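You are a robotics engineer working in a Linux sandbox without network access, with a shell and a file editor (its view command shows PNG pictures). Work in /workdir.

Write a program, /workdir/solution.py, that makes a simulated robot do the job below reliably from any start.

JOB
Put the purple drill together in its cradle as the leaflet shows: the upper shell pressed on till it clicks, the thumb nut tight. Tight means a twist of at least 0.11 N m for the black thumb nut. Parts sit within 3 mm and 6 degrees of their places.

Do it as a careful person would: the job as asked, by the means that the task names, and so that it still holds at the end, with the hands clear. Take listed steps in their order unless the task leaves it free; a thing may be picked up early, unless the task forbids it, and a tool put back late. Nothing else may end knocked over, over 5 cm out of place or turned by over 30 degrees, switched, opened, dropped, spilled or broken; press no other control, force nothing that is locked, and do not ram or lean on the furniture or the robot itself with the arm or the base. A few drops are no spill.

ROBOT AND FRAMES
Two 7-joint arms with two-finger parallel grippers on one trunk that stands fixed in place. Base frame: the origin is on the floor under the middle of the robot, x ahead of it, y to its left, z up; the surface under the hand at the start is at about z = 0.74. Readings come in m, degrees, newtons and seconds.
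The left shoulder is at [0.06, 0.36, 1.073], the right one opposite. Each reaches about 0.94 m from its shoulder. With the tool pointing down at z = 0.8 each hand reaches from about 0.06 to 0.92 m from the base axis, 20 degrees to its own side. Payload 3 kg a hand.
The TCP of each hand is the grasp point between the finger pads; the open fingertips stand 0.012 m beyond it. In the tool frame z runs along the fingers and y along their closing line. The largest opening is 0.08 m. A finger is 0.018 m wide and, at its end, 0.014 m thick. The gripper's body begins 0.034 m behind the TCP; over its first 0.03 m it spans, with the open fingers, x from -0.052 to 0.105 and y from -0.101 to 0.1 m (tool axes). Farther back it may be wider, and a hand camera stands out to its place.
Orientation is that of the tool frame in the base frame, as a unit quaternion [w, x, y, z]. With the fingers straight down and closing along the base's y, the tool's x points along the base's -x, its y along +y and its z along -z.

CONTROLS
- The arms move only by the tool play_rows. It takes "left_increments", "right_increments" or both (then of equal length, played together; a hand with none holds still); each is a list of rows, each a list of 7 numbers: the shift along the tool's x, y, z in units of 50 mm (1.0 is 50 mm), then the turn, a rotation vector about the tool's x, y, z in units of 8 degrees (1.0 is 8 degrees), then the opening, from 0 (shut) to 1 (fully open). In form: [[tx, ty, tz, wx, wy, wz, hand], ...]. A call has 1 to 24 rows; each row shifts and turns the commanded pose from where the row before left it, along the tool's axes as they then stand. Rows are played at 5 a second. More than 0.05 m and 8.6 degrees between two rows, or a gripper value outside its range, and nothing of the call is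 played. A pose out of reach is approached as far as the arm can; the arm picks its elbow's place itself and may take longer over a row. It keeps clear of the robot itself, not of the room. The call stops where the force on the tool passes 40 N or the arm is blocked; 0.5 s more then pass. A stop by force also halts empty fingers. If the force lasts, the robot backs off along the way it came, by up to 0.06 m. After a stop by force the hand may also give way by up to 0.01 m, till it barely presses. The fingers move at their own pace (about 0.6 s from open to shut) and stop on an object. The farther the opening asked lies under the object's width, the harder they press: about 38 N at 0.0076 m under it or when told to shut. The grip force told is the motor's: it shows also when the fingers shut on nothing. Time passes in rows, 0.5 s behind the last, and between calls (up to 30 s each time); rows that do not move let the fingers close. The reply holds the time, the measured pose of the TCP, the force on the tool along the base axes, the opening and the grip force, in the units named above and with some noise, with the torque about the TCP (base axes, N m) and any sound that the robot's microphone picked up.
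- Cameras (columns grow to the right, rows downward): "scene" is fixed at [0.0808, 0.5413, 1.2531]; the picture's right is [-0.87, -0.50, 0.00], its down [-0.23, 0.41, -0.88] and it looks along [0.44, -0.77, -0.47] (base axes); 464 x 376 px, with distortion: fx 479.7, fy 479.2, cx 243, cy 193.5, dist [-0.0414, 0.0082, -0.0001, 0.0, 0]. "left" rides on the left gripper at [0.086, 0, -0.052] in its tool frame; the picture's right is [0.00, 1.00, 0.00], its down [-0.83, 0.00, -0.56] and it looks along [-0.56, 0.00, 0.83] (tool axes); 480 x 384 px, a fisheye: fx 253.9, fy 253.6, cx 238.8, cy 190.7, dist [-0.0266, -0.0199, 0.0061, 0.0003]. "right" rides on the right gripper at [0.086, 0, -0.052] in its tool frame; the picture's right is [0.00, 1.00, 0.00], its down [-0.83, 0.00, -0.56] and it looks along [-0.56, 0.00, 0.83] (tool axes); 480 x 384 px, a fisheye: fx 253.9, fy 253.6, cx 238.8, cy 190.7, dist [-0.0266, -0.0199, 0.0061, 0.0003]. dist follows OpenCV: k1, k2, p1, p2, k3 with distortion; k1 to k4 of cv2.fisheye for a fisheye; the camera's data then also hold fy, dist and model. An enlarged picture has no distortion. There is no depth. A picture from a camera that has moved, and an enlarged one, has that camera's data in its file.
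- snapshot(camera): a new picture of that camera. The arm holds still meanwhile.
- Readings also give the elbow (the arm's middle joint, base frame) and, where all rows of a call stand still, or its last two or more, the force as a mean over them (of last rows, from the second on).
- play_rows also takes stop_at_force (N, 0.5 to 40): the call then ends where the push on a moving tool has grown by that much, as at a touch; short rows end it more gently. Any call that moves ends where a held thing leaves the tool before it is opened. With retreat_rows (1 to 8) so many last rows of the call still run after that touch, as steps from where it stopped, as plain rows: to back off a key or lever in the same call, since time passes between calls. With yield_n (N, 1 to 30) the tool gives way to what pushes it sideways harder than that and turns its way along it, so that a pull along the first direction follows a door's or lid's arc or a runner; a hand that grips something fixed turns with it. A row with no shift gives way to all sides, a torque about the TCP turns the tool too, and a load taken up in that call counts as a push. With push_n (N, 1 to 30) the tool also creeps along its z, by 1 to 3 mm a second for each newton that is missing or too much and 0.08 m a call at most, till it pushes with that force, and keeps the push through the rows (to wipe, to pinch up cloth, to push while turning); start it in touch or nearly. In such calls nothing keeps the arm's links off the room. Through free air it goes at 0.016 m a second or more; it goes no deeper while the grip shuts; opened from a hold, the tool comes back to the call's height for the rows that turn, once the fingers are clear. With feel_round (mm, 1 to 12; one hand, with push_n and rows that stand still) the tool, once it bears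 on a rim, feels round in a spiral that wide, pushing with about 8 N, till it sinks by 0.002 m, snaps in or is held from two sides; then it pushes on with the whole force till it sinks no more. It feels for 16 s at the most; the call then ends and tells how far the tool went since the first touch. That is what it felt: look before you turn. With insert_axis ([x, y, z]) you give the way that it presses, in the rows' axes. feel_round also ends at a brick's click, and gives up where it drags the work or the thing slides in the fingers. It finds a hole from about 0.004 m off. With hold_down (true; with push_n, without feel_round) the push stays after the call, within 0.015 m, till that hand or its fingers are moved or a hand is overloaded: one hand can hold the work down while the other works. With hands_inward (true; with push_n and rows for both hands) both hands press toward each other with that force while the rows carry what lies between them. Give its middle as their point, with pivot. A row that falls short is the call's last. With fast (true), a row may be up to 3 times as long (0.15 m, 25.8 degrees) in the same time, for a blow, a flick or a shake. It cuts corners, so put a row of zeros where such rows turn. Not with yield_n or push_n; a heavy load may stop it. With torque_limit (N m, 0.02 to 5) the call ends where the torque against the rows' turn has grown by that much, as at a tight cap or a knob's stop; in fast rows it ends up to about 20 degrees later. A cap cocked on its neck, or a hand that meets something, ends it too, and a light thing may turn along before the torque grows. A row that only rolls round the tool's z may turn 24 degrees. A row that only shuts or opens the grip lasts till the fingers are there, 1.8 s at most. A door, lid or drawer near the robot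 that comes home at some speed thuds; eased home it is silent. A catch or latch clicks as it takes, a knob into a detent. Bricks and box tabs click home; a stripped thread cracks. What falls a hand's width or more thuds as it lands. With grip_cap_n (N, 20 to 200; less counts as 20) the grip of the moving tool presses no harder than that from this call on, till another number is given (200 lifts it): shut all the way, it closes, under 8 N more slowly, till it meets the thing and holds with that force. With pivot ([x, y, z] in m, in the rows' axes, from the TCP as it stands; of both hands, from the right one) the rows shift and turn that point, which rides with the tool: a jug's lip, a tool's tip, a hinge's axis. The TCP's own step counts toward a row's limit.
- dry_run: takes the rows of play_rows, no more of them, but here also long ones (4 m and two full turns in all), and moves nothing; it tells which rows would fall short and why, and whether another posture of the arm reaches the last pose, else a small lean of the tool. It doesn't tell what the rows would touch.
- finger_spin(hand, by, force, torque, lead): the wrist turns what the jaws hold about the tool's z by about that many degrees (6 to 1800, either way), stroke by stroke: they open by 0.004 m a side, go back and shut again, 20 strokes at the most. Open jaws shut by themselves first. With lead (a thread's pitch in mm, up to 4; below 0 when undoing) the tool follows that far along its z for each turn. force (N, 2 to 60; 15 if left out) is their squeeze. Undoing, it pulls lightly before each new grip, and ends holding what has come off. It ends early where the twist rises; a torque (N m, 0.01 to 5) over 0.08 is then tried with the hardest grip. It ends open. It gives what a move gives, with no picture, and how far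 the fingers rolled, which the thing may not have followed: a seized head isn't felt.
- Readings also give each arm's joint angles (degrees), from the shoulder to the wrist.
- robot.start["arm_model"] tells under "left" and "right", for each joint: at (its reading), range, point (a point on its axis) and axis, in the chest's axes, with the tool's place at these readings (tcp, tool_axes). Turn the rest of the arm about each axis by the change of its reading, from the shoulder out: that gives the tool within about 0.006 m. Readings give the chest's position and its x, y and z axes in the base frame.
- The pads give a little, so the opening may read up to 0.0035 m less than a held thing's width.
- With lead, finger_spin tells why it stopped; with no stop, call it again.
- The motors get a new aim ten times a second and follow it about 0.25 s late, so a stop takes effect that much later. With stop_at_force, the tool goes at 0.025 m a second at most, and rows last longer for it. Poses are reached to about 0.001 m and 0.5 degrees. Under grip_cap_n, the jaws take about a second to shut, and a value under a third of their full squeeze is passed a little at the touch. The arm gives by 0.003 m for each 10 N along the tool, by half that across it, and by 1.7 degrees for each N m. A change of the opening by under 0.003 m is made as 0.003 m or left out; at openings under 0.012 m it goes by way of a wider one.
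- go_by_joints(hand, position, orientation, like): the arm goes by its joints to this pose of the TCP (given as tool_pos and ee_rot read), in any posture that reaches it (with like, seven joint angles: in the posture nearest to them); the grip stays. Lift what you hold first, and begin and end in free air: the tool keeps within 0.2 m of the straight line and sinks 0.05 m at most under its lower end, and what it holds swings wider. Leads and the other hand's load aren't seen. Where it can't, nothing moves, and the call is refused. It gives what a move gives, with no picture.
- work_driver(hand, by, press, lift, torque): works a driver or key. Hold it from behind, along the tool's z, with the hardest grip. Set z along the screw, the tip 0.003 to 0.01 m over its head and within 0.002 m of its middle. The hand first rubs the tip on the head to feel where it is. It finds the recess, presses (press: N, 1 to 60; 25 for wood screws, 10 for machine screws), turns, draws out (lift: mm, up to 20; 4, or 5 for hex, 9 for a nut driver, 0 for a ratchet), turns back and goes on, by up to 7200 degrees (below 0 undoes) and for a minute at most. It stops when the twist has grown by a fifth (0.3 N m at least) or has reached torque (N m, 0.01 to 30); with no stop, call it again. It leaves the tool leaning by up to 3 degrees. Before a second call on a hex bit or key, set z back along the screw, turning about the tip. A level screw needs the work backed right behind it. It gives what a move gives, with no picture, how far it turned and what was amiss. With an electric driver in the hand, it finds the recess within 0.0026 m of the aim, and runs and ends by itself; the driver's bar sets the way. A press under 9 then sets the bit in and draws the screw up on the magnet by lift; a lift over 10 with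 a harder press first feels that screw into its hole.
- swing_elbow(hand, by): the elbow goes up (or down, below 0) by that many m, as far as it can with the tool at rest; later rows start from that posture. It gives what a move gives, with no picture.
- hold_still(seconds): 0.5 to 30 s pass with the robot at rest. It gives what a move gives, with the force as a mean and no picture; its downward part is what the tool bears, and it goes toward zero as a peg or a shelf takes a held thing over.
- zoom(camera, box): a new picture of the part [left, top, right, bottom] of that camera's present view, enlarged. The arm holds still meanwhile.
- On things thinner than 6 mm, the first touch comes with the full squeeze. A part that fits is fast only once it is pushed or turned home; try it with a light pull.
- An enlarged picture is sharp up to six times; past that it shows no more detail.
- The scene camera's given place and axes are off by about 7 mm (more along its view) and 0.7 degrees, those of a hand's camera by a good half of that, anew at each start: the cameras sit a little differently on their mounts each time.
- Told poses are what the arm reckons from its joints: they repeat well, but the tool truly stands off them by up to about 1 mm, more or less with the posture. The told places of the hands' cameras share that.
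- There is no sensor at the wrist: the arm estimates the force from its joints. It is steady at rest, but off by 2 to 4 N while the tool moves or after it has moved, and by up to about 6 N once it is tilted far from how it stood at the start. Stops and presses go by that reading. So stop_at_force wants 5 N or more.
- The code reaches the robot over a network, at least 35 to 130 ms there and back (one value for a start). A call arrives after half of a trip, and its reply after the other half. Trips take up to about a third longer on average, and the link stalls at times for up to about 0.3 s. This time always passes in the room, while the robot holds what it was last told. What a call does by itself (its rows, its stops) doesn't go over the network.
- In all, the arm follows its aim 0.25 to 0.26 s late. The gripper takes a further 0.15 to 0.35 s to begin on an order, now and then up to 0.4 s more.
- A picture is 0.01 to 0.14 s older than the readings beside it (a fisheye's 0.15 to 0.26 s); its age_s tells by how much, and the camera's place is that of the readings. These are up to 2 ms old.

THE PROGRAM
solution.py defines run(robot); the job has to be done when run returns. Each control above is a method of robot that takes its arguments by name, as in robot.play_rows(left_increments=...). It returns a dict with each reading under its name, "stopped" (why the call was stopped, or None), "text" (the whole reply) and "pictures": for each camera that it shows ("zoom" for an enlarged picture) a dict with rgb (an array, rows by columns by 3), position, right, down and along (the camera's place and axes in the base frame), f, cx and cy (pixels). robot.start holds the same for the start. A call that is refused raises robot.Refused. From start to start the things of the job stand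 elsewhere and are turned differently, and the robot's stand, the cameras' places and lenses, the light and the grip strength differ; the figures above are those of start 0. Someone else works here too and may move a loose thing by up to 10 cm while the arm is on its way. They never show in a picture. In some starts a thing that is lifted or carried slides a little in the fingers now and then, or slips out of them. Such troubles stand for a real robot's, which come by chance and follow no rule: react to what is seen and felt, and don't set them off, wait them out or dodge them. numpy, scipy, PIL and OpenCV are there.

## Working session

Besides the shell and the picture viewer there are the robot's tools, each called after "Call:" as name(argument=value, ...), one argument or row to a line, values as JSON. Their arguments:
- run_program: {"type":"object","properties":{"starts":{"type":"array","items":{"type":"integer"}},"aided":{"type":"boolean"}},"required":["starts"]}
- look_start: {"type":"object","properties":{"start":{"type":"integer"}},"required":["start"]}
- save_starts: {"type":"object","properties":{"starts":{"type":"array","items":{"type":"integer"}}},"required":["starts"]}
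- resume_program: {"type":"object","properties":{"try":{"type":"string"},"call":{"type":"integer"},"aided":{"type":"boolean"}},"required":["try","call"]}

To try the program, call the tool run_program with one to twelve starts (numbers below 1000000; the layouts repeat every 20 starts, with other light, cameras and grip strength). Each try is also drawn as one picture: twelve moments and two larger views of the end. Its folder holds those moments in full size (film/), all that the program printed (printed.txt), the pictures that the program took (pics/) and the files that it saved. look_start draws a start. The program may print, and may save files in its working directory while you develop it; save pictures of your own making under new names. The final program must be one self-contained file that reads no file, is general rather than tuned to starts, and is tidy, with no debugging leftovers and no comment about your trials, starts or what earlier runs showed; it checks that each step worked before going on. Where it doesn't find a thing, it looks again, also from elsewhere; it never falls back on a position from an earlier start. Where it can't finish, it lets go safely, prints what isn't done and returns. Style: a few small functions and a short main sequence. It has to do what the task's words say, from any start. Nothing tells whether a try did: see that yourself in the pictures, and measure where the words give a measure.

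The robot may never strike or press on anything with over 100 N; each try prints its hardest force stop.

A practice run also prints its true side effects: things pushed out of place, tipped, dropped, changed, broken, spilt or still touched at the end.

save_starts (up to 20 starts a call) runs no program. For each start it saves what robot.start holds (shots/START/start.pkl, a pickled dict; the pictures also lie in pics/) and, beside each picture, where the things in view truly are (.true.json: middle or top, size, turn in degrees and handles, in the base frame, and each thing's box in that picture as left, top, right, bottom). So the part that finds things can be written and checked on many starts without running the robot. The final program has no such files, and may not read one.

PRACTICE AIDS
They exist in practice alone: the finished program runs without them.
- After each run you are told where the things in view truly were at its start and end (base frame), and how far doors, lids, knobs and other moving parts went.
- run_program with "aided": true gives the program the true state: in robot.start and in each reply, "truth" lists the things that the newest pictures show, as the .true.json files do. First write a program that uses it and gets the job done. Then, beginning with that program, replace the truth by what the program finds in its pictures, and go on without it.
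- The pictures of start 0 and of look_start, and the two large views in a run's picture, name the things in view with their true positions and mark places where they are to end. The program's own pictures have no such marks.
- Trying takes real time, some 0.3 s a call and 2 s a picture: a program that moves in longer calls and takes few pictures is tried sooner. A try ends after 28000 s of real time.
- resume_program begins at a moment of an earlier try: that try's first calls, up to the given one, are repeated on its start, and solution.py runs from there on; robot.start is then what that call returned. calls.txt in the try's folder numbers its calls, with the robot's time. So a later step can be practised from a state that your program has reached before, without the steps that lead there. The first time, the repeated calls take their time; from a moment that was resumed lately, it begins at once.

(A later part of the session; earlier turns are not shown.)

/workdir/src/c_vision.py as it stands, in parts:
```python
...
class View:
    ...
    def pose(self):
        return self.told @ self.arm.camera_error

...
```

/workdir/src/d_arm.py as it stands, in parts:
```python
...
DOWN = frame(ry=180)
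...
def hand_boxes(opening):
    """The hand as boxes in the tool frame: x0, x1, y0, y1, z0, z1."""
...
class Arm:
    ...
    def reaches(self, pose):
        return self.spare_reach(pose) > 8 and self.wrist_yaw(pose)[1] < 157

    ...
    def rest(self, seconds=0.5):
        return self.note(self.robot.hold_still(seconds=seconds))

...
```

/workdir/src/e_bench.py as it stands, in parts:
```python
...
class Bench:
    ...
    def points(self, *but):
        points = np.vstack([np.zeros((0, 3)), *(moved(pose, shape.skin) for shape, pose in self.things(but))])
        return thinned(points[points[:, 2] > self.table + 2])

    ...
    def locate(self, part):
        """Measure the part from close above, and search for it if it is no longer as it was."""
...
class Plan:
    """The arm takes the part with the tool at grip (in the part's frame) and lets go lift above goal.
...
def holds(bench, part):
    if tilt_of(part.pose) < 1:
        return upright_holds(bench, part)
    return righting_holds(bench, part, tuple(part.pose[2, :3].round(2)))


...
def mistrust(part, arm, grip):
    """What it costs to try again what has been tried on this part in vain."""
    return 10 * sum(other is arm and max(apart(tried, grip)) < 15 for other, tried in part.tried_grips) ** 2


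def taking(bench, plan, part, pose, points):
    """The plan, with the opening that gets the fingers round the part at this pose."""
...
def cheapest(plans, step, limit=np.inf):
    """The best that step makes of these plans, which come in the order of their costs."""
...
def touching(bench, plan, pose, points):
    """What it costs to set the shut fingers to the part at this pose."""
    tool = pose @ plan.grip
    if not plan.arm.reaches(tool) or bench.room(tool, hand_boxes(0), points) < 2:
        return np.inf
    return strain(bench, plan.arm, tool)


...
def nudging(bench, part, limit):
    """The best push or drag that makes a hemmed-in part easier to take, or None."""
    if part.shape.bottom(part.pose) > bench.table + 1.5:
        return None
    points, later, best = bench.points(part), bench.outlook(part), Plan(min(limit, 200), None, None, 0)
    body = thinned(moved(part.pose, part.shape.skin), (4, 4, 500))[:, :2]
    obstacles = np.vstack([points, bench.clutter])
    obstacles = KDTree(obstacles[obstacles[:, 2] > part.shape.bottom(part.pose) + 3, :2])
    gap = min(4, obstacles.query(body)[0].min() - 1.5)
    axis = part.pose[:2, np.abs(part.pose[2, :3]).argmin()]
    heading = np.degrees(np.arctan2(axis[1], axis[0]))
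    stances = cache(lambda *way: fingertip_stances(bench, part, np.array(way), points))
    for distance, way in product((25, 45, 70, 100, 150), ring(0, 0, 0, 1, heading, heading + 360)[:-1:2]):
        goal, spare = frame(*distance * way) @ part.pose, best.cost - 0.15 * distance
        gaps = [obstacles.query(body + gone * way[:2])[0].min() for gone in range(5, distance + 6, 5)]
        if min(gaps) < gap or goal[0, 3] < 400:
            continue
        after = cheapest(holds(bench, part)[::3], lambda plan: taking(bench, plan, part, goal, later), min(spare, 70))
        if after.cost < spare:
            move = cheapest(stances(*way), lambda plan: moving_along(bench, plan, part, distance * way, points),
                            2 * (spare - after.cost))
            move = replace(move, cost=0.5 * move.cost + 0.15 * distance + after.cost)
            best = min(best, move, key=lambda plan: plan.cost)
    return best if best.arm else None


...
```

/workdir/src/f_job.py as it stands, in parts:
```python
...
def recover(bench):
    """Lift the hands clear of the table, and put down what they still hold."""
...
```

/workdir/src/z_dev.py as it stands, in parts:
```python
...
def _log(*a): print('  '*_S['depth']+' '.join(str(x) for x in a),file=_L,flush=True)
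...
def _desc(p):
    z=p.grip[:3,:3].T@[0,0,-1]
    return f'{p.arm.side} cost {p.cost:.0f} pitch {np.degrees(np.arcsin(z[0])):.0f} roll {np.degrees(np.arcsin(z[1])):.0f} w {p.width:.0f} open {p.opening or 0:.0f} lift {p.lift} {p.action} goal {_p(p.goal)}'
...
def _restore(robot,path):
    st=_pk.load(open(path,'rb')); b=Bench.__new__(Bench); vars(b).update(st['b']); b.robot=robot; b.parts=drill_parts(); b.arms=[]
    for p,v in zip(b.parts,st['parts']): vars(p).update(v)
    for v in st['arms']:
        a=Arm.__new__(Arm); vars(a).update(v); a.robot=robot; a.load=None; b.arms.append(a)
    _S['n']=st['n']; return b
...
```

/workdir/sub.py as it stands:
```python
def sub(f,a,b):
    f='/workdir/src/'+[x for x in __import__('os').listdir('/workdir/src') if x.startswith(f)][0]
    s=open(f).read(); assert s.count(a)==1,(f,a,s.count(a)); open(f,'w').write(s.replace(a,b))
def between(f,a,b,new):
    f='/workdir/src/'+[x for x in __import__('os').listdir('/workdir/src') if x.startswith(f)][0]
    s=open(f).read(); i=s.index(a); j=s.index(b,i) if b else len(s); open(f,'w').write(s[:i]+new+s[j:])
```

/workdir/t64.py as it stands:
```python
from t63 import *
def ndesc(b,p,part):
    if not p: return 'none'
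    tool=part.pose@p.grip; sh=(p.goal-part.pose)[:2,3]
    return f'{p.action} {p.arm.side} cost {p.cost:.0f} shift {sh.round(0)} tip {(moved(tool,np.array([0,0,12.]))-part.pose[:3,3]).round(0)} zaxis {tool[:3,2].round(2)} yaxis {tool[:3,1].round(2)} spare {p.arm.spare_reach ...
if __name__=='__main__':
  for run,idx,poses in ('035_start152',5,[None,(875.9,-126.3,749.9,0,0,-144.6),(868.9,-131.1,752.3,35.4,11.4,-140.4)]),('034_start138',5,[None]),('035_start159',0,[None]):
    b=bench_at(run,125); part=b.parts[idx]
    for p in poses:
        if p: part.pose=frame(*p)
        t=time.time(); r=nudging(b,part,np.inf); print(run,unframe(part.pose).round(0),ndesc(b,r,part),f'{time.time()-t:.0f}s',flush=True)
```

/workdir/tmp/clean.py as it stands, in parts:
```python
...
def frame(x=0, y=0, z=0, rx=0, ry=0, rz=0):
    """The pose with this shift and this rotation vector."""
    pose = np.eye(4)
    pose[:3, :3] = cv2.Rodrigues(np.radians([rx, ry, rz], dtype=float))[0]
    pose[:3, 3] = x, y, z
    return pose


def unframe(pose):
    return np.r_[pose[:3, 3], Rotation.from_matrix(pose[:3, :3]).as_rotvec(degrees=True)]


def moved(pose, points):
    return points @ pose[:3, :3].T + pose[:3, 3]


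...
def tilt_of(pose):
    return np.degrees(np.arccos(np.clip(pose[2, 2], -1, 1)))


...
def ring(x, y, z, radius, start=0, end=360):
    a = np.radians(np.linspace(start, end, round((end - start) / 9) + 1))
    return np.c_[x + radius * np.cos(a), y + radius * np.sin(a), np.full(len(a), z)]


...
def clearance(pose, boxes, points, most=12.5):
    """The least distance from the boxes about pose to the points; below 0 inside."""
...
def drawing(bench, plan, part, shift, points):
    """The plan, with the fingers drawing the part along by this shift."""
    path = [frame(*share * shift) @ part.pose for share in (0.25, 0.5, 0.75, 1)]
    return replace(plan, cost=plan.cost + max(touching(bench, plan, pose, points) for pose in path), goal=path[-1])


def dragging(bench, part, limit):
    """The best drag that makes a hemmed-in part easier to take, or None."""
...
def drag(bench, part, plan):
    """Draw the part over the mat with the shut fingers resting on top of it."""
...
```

```bash
cd /workdir && cp -r src src_push && cp src_bak8/e_bench.py src_bak8/f_job.py src/ && cat sub.py && grep -n "def touching" -A 52 src/e_bench.py; grep -n "drag" runs/035_start159/log.txt runs/034_start139/log.txt runs/033_start11[89]/log.txt; grep -n "FOUND\|spot gearbox" runs/035_start159/log.txt | head; ls tmp | head -50
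```

```text
def sub(f,a,b):
    f='/workdir/src/'+[x for x in __import__('os').listdir('/workdir/src') if x.startswith(f)][0]
    s=open(f).read(); assert s.count(a)==1,(f,a,s.count(a)); open(f,'w').write(s.replace(a,b))
def between(f,a,b,new):
    f='/workdir/src/'+[x for x in __import__('os').listdir('/workdir/src') if x.startswith(f)][0]
    s=open(f).read(); i=s.index(a); j=s.index(b,i) if b else len(s); open(f,'w').write(s[:i]+new+s[j:])
438:def touching(bench, plan, pose, points):
439-    """What it costs to rest the shut fingers on the part at this pose."""
440-    tool = pose @ plan.grip
441-    return strain(bench, plan.arm, tool) if bench.room(tool, hand_boxes(0), points) > 2.5 else np.inf
442-
443-
444-def fingertip_stances(bench, part, points):
445-    """Every way to rest the shut fingers on top of the part's middle, the easiest first."""
446-    body, found = moved(part.pose, part.shape.skin), []
447-    middle = body.mean(0)[:2]
448-    top = body[norm(body[:, :2] - middle, axis=1) < 7, 2].max()
449-    for yaw, pitch, roll in product(range(0, 360, 15), (0, 12, -12, 24, -24, 36), (0, 10, -10, 20, -20)):
450-        tool = frame(*middle, top, rz=yaw) @ DOWN @ frame(ry=pitch) @ frame(rx=roll)
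451-        grip = inv(part.pose) @ tool @ frame(*np.sign(tool[2, :2].round(3)) * (9, 14), -12)
452-        if clearance(grip, hand_boxes(0), part.shape.skin, 1) > -1:
453-            for arm in bench.arms:
454-                plan = Plan(abs(pitch) + 1.5 * abs(roll) + 3 * (arm.sign + 1), arm, grip, 0, action='drag')
455-                cost = touching(bench, plan, part.pose, points) + mistrust(part, arm, grip)
456-                found.append(replace(plan, cost=plan.cost + cost))
457-    return sorted(found, key=lambda plan: plan.cost)
458-
459-
460-def drawing(bench, plan, part, shift, points):
461-    """The plan, with the fingers drawing the part along by this shift."""
462-    path = [frame(*share * shift) @ part.pose for share in (0.25, 0.5, 0.75, 1)]
463-    return replace(plan, cost=plan.cost + max(touching(bench, plan, pose, points) for pose in path), goal=path[-1])
464-
465-
466-def dragging(bench, part, limit):
467-    """The best drag that makes a hemmed-in part easier to take, or None."""
468-    if part.shape.bottom(part.pose) > bench.table + 1.5:
469-        return None
470-    points, later, best = bench.points(part), bench.outlook(part), Plan(min(limit, 200), None, None, 0)
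471-    stances = fingertip_stances(bench, part, points)
472-    body = thinned(moved(part.pose, part.shape.skin), (4, 4, 500))[:, :2]
473-    obstacles = np.vstack([points, bench.clutter])
474-    obstacles = KDTree(obstacles[obstacles[:, 2] > part.shape.bottom(part.pose) + 3, :2])
475-    gap = min(4, obstacles.query(body)[0].min() - 1.5)
476-    axis = part.pose[:2, np.abs(part.pose[2, :3]).argmin()]
477-    heading = np.degrees(np.arctan2(axis[1], axis[0]))
478-    for distance, way in product((20, 40, 65, 100, 150), ring(0, 0, 0, 1, heading, heading + 360)[:-1:2, :2]):
479-        if any(obstacles.query(body + gone * way)[0].min() < gap for gone in range(5, distance + 6, 5)):
480-            continue
481-        pull = cheapest(stances, lambda plan: drawing(bench, plan, part, distance * way, points), 2 * best.cost)
482-        cost = 0.5 * pull.cost + 0.15 * distance
483-        if cost < best.cost and pull.goal[0, 3] > 400:
484-            cost += cheapest(holds(bench, part)[::3], lambda plan: taking(bench, plan, part, pull.goal, later),
485-                             min(best.cost - cost, 70)).cost
486-            best = min(best, replace(pull, cost=cost), key=lambda plan: plan.cost)
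487-    return best if best.arm else None
488-
489-
490-def choose(bench, part, seat):
runs/035_start159/log.txt:31:  plan right cost 73 pitch -36 roll 0 w 0 open 0 lift 0 drag goal [ 861.  -115.9  762.    -0.     0.    86.1]
runs/035_start159/log.txt:32:  #125 [408s] drag gearbox
runs/034_start139/log.txt:31:  plan right cost 73 pitch -36 roll 0 w 0 open 0 lift 0 drag goal [ 861.5 -115.7  761.6   -0.     0.    85.9]
runs/034_start139/log.txt:32:  #125 [369s] drag gearbox
runs/033_start118/log.txt:48:  plan right cost 55 pitch -24 roll 0 w 0 open 0 lift 0 drag goal [ 800.5 -138.7  748.7   -0.    -0.   105.5]
runs/033_start118/log.txt:49:  #160 [632s] drag work light
runs/033_start119/log.txt:31:  plan right cost 72 pitch -36 roll 0 w 0 open 0 lift 0 drag goal [ 860.3 -115.3  761.7   -0.     0.    85.6]
runs/033_start119/log.txt:32:  #125 [530s] drag gearbox
9:spot gearbox [865.8 -50.9 762.2  -0.    0.   85.9] 
30:    spot gearbox [865.4 -51.  762.   -0.    0.   86.1] 
43:      FOUND gearbox [ 861.  -114.5  762.2   -0.    -0.    86. ] tilt 0 upset False 
46:    spot gearbox [ 860.9 -114.1  762.    -0.     0.    86.1] 
68:      FOUND gearbox [ 871.8 -169.4  762.2   -0.     0.    34.4] tilt 0 upset False 
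71:    spot gearbox [ 871.9 -169.3  762.1   -0.     0.    34.5] 
87:    spot gearbox [ 619.9 -378.7  762.    -0.     0.    -0.2] 
104:      FOUND gearbox [ 580.6 -311.7  762.2   -0.    -0.    -3.4] tilt 0 upset False 
107:    spot gearbox [ 580.4 -311.5  762.1   -0.     0.    -3.4] 
220:      FOUND speed board [ 724.8 -304.5  751.     0.    -0.    30.8] tilt 0 upset False 
P.npy
S.pkl
a.png
a.txt
b.png
b.txt
c.png
cands0.pkl
cands1.pkl
clean.py
clutter.pkl
drag.py
drag2.py
drop.py
drop2.py
drop3.py
e1.py
e2.py
e3.py
e4.py
m.jpg
m.png
m2.png
meas.py
o0.txt
o1
o1.txt
o2
o2.txt
o_block.png
o_board.png
o_gearbox.png
o_holder.png
o_light.png
o_motor.png
o_nut.png
o_shell.png
o_slider.png
o_switch.png
p0.png
p1.png
p2.png
p3.png
p4.png
p5.png
p6.png
p7.png
p8.png
prof
rec0.png
```

```bash
cd /workdir && cat tmp/drag2.py; python - <<'EOF'
from sub import *
between('e','def fingertip_stances','def drawing','''def drag_point(part, way):
    """Where to press on the part, toward its back, to drag it this way, and what it costs that it may tip or roll."""
    body = moved(part.pose, part.shape.skin)
    middle = body.mean(0)[:2]
    ahead, aside = (body[:, :2] - middle) @ way, np.abs((body[:, :2] - middle) @ [way[1], -way[0]])
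    bottom, top = body[:, 2].min(), body[np.hypot(ahead, aside) < 7, 2].max()
    wanted = max(0, 0.75 * (top - bottom) - ahead[body[:, 2] < bottom + 1].max())
    back = min(wanted, max(0, -ahead[(body[:, 2] > top - 1) & (aside < 7)].min() - 3))
    return (*middle - back * way, top), 6 * (wanted - back)


def fingertip_stances(bench, part, way, points):
    """Every way to rest the shut fingers on top of the part so as to drag it this way, the easiest first."""
    (point, risk), found = drag_point(part, way), []
    for yaw, pitch, roll in product(range(0, 360, 15), (0, 12, -12, 24, -24, 36), (0, 10, -10, 20, -20)):
        tool = frame(*point, rz=yaw) @ DOWN @ frame(ry=pitch) @ frame(rx=roll)
        tool = tool @ frame(*np.sign(tool[2, :2].round(3)) * (9, 14), -12)
        arms, grip = [arm for arm in bench.arms if arm.reaches(tool)], inv(part.pose) @ tool
        if arms and clearance(grip, hand_boxes(0), part.shape.skin, 1) > -1:
            for arm in arms:
                plan = Plan(risk + abs(pitch) + 1.5 * abs(roll) + 3 * (arm.sign + 1), arm, grip, 0, action='drag')
                cost = touching(bench, plan, part.pose, points) + mistrust(part, arm, grip)
                found.append(replace(plan, cost=plan.cost + cost))
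    return sorted(found, key=lambda plan: plan.cost)


''')
sub('e','''    stances = fingertip_stances(bench, part, points)
''','''    stances = cache(lambda *way: fingertip_stances(bench, part, np.array(way), points))
''')
between('e','    for distance, way in product((20, 40','    return best if best.arm','''    for distance, way in product((20, 40, 65, 100, 150), ring(0, 0, 0, 1, heading, heading + 360)[:-1:2, :2]):
        goal, spare = frame(*distance * way) @ part.pose, best.cost - 0.15 * distance
        gaps = [obstacles.query(body + gone * way)[0].min() for gone in range(5, distance + 6, 5)]
        if min(gaps) < gap or goal[0, 3] < 400:
            continue
        after = cheapest(holds(bench, part)[::3], lambda plan: taking(bench, plan, part, goal, later), min(spare, 70))
        if after.cost < spare:
            pull = cheapest(stances(*way), lambda plan: drawing(bench, plan, part, distance * way, points),
                            2 * (spare - after.cost))
            pull = replace(pull, cost=0.5 * pull.cost + 0.15 * distance + after.cost)
            best = min(best, pull, key=lambda plan: plan.cost)
''')
EOF
sed -i 's/nudging(/dragging(/' t64.py; sed -i 's/ nudge / drag /' src/z_dev.py; cat dev.py; OMP_NUM_THREADS=1 python t64.py
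```

```text
def _resume(robot):
    b=_restore(robot,'/workdir/runs/029_start23/state0119.pkl')
    for a in b.arms: a.rest(); a.aim=a.pose
    for part in b.parts:
        if part.shape is SLIDER: continue
        for k in (0,1):
            b.locate(part); was=part.pose; points=b.points(part)
            body=thinned(moved(part.pose,part.shape.skin),(4,4,500))[:,:2]; ob=KDTree(np.vstack([points,b.clutter])[:,:2])
            way=max((s*part.pose[:2,k] for s in (1,-1)),key=lambda w:ob.query(body+30*w)[0].min())
            if ob.query(body+30*way)[0].min()<4: continue
            st=fingertip_stances(b,part,points)
            if b.parts.index(part)%2==1 and k==0: st=[p for p in st if tilt_of(p.grip)<160]
            plan=cheapest(st,lambda p:drawing(b,p,part,30*way,points))
            if plan.arm is None: continue
            _log('NOTE',part.name,k,_desc(plan))
            try: drag(b,part,plan)
            except Mishap as e: recover(b)
            b.locate(part); _log('NOTE result',unframe(inv(was)@part.pose))
import glob,pickle,cv2,numpy as np,time
from mont import mont
for f in sorted(glob.glob('/workdir/src/[a-e]_*.py')): exec(compile(open(f).read(),f,'exec'))
class FakeArm:
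    blinds=Arm.blinds
    def __init__(s,side='right'):
        s.side=side; s.height_error=0; s.camera_error=np.eye(4); s.opening=80; s.mat=None
        M=np.eye(4); a=np.array([-.562,0,.827]); a/=norm(a); r=np.array([0,1.,0]); M[:3,:3]=np.array([r,np.cross(a,r),a]).T; M[:3,3]=86.3,0,-52; s.mount=M
NAMES={'drill gearbox':(GEARBOX,(0,0,22)),'drill motor':(MOTOR,(0,0,18)),'trigger switch':(TRIGGER,(-14,0,12)),'direction slider':(SLIDER_IN_STAND,(0,0,29)),'speed control board':(BOARD,(0,0,11)),'work light':(LIGHT,(-5,0,10)),'contact block':(CONTACTS,(0,7.5,11)),'upper drill shell':(UPPER_SHELL,(0,0,0)),'bit holder':(HOLDER,(0,0,6)),'black thumb nut':(NUT,(0,0,9)),'lower drill shell':(LOWER_SHELL,(0,0,38)),'slider stand':(STAND,(0,0,29))}
def tpose(t):
    sh,o=NAMES[t['name']]
    return frame(1000*t['centre'][0],1000*t['centre'][1],740,rz=t['yaw'])@frame(*o)
def overlay(view,items,scale=1):
    im=np.clip(view.image,0,255).astype(np.uint8)[:,:,::-1].copy()
    if scale!=1: im=cv2.resize(im,None,fx=scale,fy=scale,interpolation=cv2.INTER_CUBIC)
    for sh,p in items:
        P,_=sh.edges_from(moved(inv(p),view.pose[:3,3]))
        for u in (view.pixels(moved(p,P))+.5)*scale-.5:
            u=np.round(u).astype(int)
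            if (u>=0).all() and u[0]<im.shape[1] and u[1]<im.shape[0]: im[u[1],u[0]]=(255,255,0)
    return im
def survey(s,D=[]):
    if not D: D.append(pickle.load(open('/workdir/tmp/survey.pkl','rb')))
    out,T=D[0][s]; A={k:FakeArm(k) for k in('left','right')}
    if s==13: T['lower drill shell']=dict(name='lower drill shell',centre=[.621,-.103,.79],yaw=-90)
    return [View(A[k],p) for k,p,xy in out],{k:tpose(t) for k,t in T.items() if k in NAMES}
import json
def picture(f):
    j=json.load(open(f[:-4]+'.json')); j=j.get('camera',j) if isinstance(j.get('camera'),dict) else j
    p=dict(j); p['rgb']=cv2.imread(f)[:,:,::-1]
    if 'f' not in p: p['f']=p['fx']
    return p
def drop(f):
    d=pickle.load(open(f,'rb')); a=FakeArm(d['side']); a.camera_error=d['err']; a.mount=d['mount']; V=[]
    for x in d['views']:
        v=View.__new__(View); vars(v).update(x); v.image=v.image.astype(np.float32); v.arm=a; v.fingers=a.blinds(v.tool); V.append(v)
    return d,V
035_start152 [ 869. -131.  750.    0.    0. -143.] drag right cost 46 shift [-62. -21.] tip [19. -4. 16.] zaxis [ 0.41  0.16 -0.9 ] yaxis [-0.65  0.75 -0.16] spare 19 3s
035_start152 [ 876. -126.  750.   -0.   -0. -145.] none 7s
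035_start152 [ 869. -131.  752.   35.   11. -140.] drag right cost 39 shift [-20. -62.] tip [10. -7. 18.] zaxis [ 0.43 -0.06 -0.9 ] yaxis [ 0.19 -0.97  0.16] spare 24 5s
034_start138 [808.  11. 749.  -0.   0. 107.] drag right cost 59 shift [  -2. -150.] tip [ 7.  7. 14.] zaxis [ 0.39  0.11 -0.91] yaxis [ 0.26 -0.97  0.  ] spare 27 5s
035_start159 [866. -51. 762.  -0.   0.  86.] drag right cost 74 shift [ -5. -65.] tip [  6. -11.  27.] zaxis [ 0.57  0.15 -0.81] yaxis [ 0.26 -0.97  0.  ] spare 35 2s
```

```bash
cd /workdir && cat > tmp/drag3.py <<'EOF'

def _resume(robot):
    b=_restore(robot,'/workdir/runs/035_start152/state0119.pkl')
    for a in b.arms: a.rest(); a.aim=a.pose
    part=b.parts[5]
    b.locate(part); was=part.pose
    plan=dragging(b,part,np.inf); _log('NOTE',_desc(plan))
    try: drag(b,part,plan)
    except Mishap as e: recover(b)
    part.upset=True
    b.locate(part); _log('NOTE result',unframe(part.pose))
    # more drags in the open, in all directions
    for k in range(8):
        if part.upset: break
        was=part.pose; points=b.points(part)
        a=np.radians(unframe(was)[5]+(0,180,45,225,90,270,135,315)[k]); way=np.array([np.cos(a),np.sin(a)])
        st=[p for p in fingertip_stances(b,part,way,points) if tilt_of(p.grip)<158]
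        plan=cheapest(st,lambda p:drawing(b,p,part,20*way,points))
        if plan.arm is None: continue
        _log('NOTE',k,_desc(plan),'yaxis.way',round(float((part.pose@plan.grip)[:2,1]@way),2))
        try: drag(b,part,plan)
        except Mishap as e: recover(b)
        part.upset=True
        b.locate(part); _log('NOTE result',unframe(inv(plan.goal)@part.pose))
EOF
./mk tmp/drag3.py
```

```text
(no output)
```

Call:
resume_program(
  try="035_start152",
  call=119,
)

```text
start 152: the program ran to its end; ended at 682 s after 270 calls; force stops 0; side effects: none; picture: runs/036_start152/film.png
truly, at the start (base frame, m): drill motor middle [0.745, -0.158, 0.758], turned 87.0 degrees; drill gearbox middle [0.889, -0.326, 0.762], turned 7.0 degrees; trigger switch middle [0.697, -0.321, 0.752], turned -38.0 degrees; speed control board middle [0.587, -0.175, 0.751], turned -161.0 degrees; contact block middle [0.509, -0.236, 0.751], turned 153.0 degrees; work light middle [0.865, -0.134, 0.75], turned -144.0 degrees; direction slider middle [0.565, -0.086, 0.769], turned -64.0 degrees; bit holder middle [0.857, -0.419, 0.746], turned -180.0 degrees; upper drill shell middle [0.733, 0.167, 0.755], turned -82.0 degrees; black thumb nut middle [0.64, -0.015, 0.749], turned -159.0 degrees; lower drill shell middle [0.771, -0.003, 0.79], turned -90.0 degrees; battery cell middle [0.688, 0.393, 0.766], turned 90.0 degrees; battery cell middle [0.742, 0.393, 0.766], turned 90.0 degrees; slider stand middle [0.565, -0.086, 0.752], turned -64.0 degrees; battery cell middle [0.688, 0.447, 0.766], turned 90.0 degrees; cell stand middle [0.715, 0.42, 0.748], turned -90.0 degrees
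truly, at the end (base frame, m): drill motor middle [0.745, -0.158, 0.758], turned 87.0 degrees; drill gearbox middle [0.889, -0.326, 0.762], turned 7.0 degrees; trigger switch middle [0.697, -0.321, 0.752], turned -38.0 degrees; speed control board middle [0.587, -0.175, 0.751], turned -161.0 degrees; contact block middle [0.509, -0.236, 0.751], turned 153.0 degrees; work light middle [0.799, -0.152, 0.75], turned -144.0 degrees; direction slider middle [0.565, -0.086, 0.769], turned -64.0 degrees; bit holder middle [0.857, -0.419, 0.746], turned -180.0 degrees; upper drill shell middle [0.733, 0.167, 0.755], turned -82.0 degrees; black thumb nut middle [0.64, -0.015, 0.749], turned -159.0 degrees; lower drill shell middle [0.771, -0.003, 0.79], turned -90.0 degrees; slider stand middle [0.565, -0.086, 0.752], turned -64.0 degrees; purple drill leaflet middle [1.073, -0.036, 0.873], turned -88.0 degrees; battery cell middle [0.688, 0.447, 0.766], turned 90.0 degrees; battery cell middle [0.688, 0.393, 0.766], turned 90.0 degrees
```

```bash
cd /workdir && grep -n "NOTE\|ishap\|STOP" runs/036_start152/log.txt | cut -c1-200
```

```text
4:NOTE right cost 48 pitch -24 roll -9 w 0 open 0 lift 0 drag goal [ 807.  -150.8  749.9   -0.    -0.  -144.5]
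7:  #132 play_rows {'stop_at_force': 6} STOP: the force on the tool changed by as much as was asked; the commanded p F [-2.2, -1.7, 0.6] pos [0.8821, -0.1403, 0.7767] op 0.0 []
8:  #133 play_rows {'stop_at_force': 6} STOP: the force on the tool changed by as much as was asked; the commanded p F [-1.1, -0.3, -0.7] pos [0.882, -0.1398, 0.7767] op 0.0 []
9:  #135 play_rows {'stop_at_force': 15} STOP: None F [2.2, 0.0, 2.7] pos [0.8194, -0.1585, 0.7765] op 0.0 []
19:NOTE result [ 806.9 -149.3  749.9    0.     0.  -144.7]
20:NOTE 0 right cost 35 pitch 24 roll -0 w 0 open 0 lift 0 drag goal [ 790.6 -160.9  749.9    0.     0.  -144.7] yaxis.way 0.42
23:  #160 play_rows {'stop_at_force': 6} STOP: the force on the tool changed by as much as was asked; the commanded p F [0.0, -0.1, -0.5] pos [0.8129, -0.1434, 0.7749] op 0.0 []
24:  #161 play_rows {'stop_at_force': 6} STOP: the force on the tool changed by as much as was asked; the commanded p F [-0.9, 1.3, -0.4] pos [0.8129, -0.1431, 0.7749] op 0.0 []
25:  #163 play_rows {'stop_at_force': 15} STOP: None F [1.7, 0.8, 3.2] pos [0.7958, -0.1545, 0.7746] op 0.0 []
35:NOTE result [ 1.1 -0.9 -0.   0.  -0.   0.5]
36:NOTE 1 right cost 35 pitch 24 roll 0 w 0 open 0 lift 0 drag goal [ 805.4 -149.1  749.9    0.     0.  -144.1] yaxis.way 0.59
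39:  #189 play_rows {'stop_at_force': 6} STOP: the force on the tool changed by as much as was asked; the commanded p F [-1.5, -1.3, 0.0] pos [0.7883, -0.164, 0.7748] op 0.0 []
40:  #190 play_rows {'stop_at_force': 6} STOP: the force on the tool changed by as much as was asked; the commanded p F [-1.7, -0.6, 0.9] pos [0.7887, -0.1638, 0.7748] op 0.0 []
41:  #192 play_rows {'stop_at_force': 15} STOP: None F [-0.8, -0.9, 3.2] pos [0.8055, -0.1522, 0.7748] op 0.0 []
51:NOTE result [ 0.1  0.2  0.   0.   0.  -0.1]
52:NOTE 2 right cost 24 pitch 24 roll 0 w 0 open 0 lift 0 drag goal [ 802.2 -169.   749.9    0.     0.  -144.2] yaxis.way -0.91
55:  #219 play_rows {'stop_at_force': 6} STOP: the force on the tool changed by as much as was asked; the commanded p F [0.0, 0.2, -2.1] pos [0.8079, -0.1454, 0.7749] op 0.0 []
56:  #220 play_rows {'stop_at_force': 6} STOP: the force on the tool changed by as much as was asked; the commanded p F [0.0, -0.5, -1.3] pos [0.8071, -0.1451, 0.7746] op 0.0 []
57:  #222 play_rows {'stop_at_force': 15} STOP: None F [-2.3, 1.5, 2.4] pos [0.8034, -0.1639, 0.7746] op 0.0 []
67:NOTE result [ 1.2 -1.3  0.  -0.   0.  -0.2]
68:NOTE 3 right cost 24 pitch 24 roll 0 w 0 open 0 lift 0 drag goal [ 803.8 -148.9  749.9    0.     0.  -144.4] yaxis.way 0.91
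71:  #247 play_rows {'stop_at_force': 6} STOP: the force on the tool changed by as much as was asked; the commanded p F [-1.2, 1.3, 0.0] pos [0.8017, -0.1699, 0.7751] op 0.0 []
72:  #248 play_rows {'stop_at_force': 6} STOP: the force on the tool changed by as much as was asked; the commanded p F [-2.0, -0.8, -0.3] pos [0.8014, -0.1698, 0.7751] op 0.0 []
73:  #250 play_rows {'stop_at_force': 15} STOP: None F [-1.6, -1.4, 4.3] pos [0.8045, -0.1506, 0.7748] op 0.0 []
83:NOTE result [ 1.1  0.   0.   0.   0.  -0.1]
84:NOTE 4 right cost 24 pitch 24 roll -0 w 0 open 0 lift 0 drag goal [ 814.5 -165.8  749.9    0.    -0.  -144.4] yaxis.way -0.99
87:  #280 play_rows {'stop_at_force': 6} STOP: the force on the tool changed by as much as was asked; the commanded p F [-0.7, 0.9, -0.3] pos [0.8001, -0.1439, 0.7748] op 0.0 []
88:  #281 play_rows {'stop_at_force': 6} STOP: the force on the tool changed by as much as was asked; the commanded p F [-0.4, 1.2, -0.6] pos [0.8001, -0.144, 0.7748] op 0.0 []
89:  #283 play_rows {'stop_at_force': 15} STOP: None F [-1.2, -0.1, 4.2] pos [0.8116, -0.1599, 0.7748] op 0.0 []
99:NOTE result [-0.2 -0.3 -0.  -0.  -0.  -0. ]
100:NOTE 5 right cost 24 pitch 24 roll 0 w 0 open 0 lift 0 drag goal [ 802.9 -149.2  749.9    0.     0.  -144.5] yaxis.way 0.99
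103:  #311 play_rows {'stop_at_force': 6} STOP: the force on the tool changed by as much as was asked; the commanded p F [-2.3, -1.2, 0.0] pos [0.8189, -0.1697, 0.7748] op 0.0 []
104:  #312 play_rows {'stop_at_force': 6} STOP: the force on the tool changed by as much as was asked; the commanded p F [-0.6, 1.4, -1.9] pos [0.8179, -0.1693, 0.775] op 0.0 []
105:  #314 play_rows {'stop_at_force': 15} STOP: None F [-0.4, 0.6, 2.7] pos [0.807, -0.1533, 0.7749] op 0.0 []
115:NOTE result [ 0.1 -0.4  0.   0.   0.   0.4]
116:NOTE 6 right cost 24 pitch 24 roll -0 w 0 open 0 lift 0 drag goal [ 822.2 -152.1  749.9    0.     0.  -144. ] yaxis.way -0.93
119:  #340 play_rows {'stop_at_force': 6} STOP: the force on the tool changed by as much as was asked; the commanded p F [-0.4, -0.1, 1.3] pos [0.8018, -0.1475, 0.7749] op 0.0 []
120:  #341 play_rows {'stop_at_force': 6} STOP: the force on the tool changed by as much as was asked; the commanded p F [-1.5, -0.8, -0.8] pos [0.8014, -0.1474, 0.775] op 0.0 []
121:  #343 play_rows {'stop_at_force': 15} STOP: None F [-1.3, 0.0, 4.6] pos [0.8214, -0.151, 0.7752] op 0.0 []
131:NOTE result [ 0.2 -0.   0.  -0.   0.  -0.2]
132:NOTE 7 right cost 24 pitch 24 roll 0 w 0 open 0 lift 0 drag goal [ 802.4 -149.   749.9    0.     0.  -144.2] yaxis.way 0.93
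135:  #367 play_rows {'stop_at_force': 6} STOP: the force on the tool changed by as much as was asked; the commanded p F [0.0, -1.5, 0.9] pos [0.8264, -0.1517, 0.7749] op 0.0 []
136:  #368 play_rows {'stop_at_force': 6} STOP: the force on the tool changed by as much as was asked; the commanded p F [0.1, -1.7, 0.1] pos [0.8267, -0.1518, 0.7749] op 0.0 []
137:  #370 play_rows {'stop_at_force': 15} STOP: None F [0.2, -1.0, 2.4] pos [0.8069, -0.1485, 0.7749] op 0.0 []
147:NOTE result [-0.6  0.1 -0.   0.  -0.   0. ]
```

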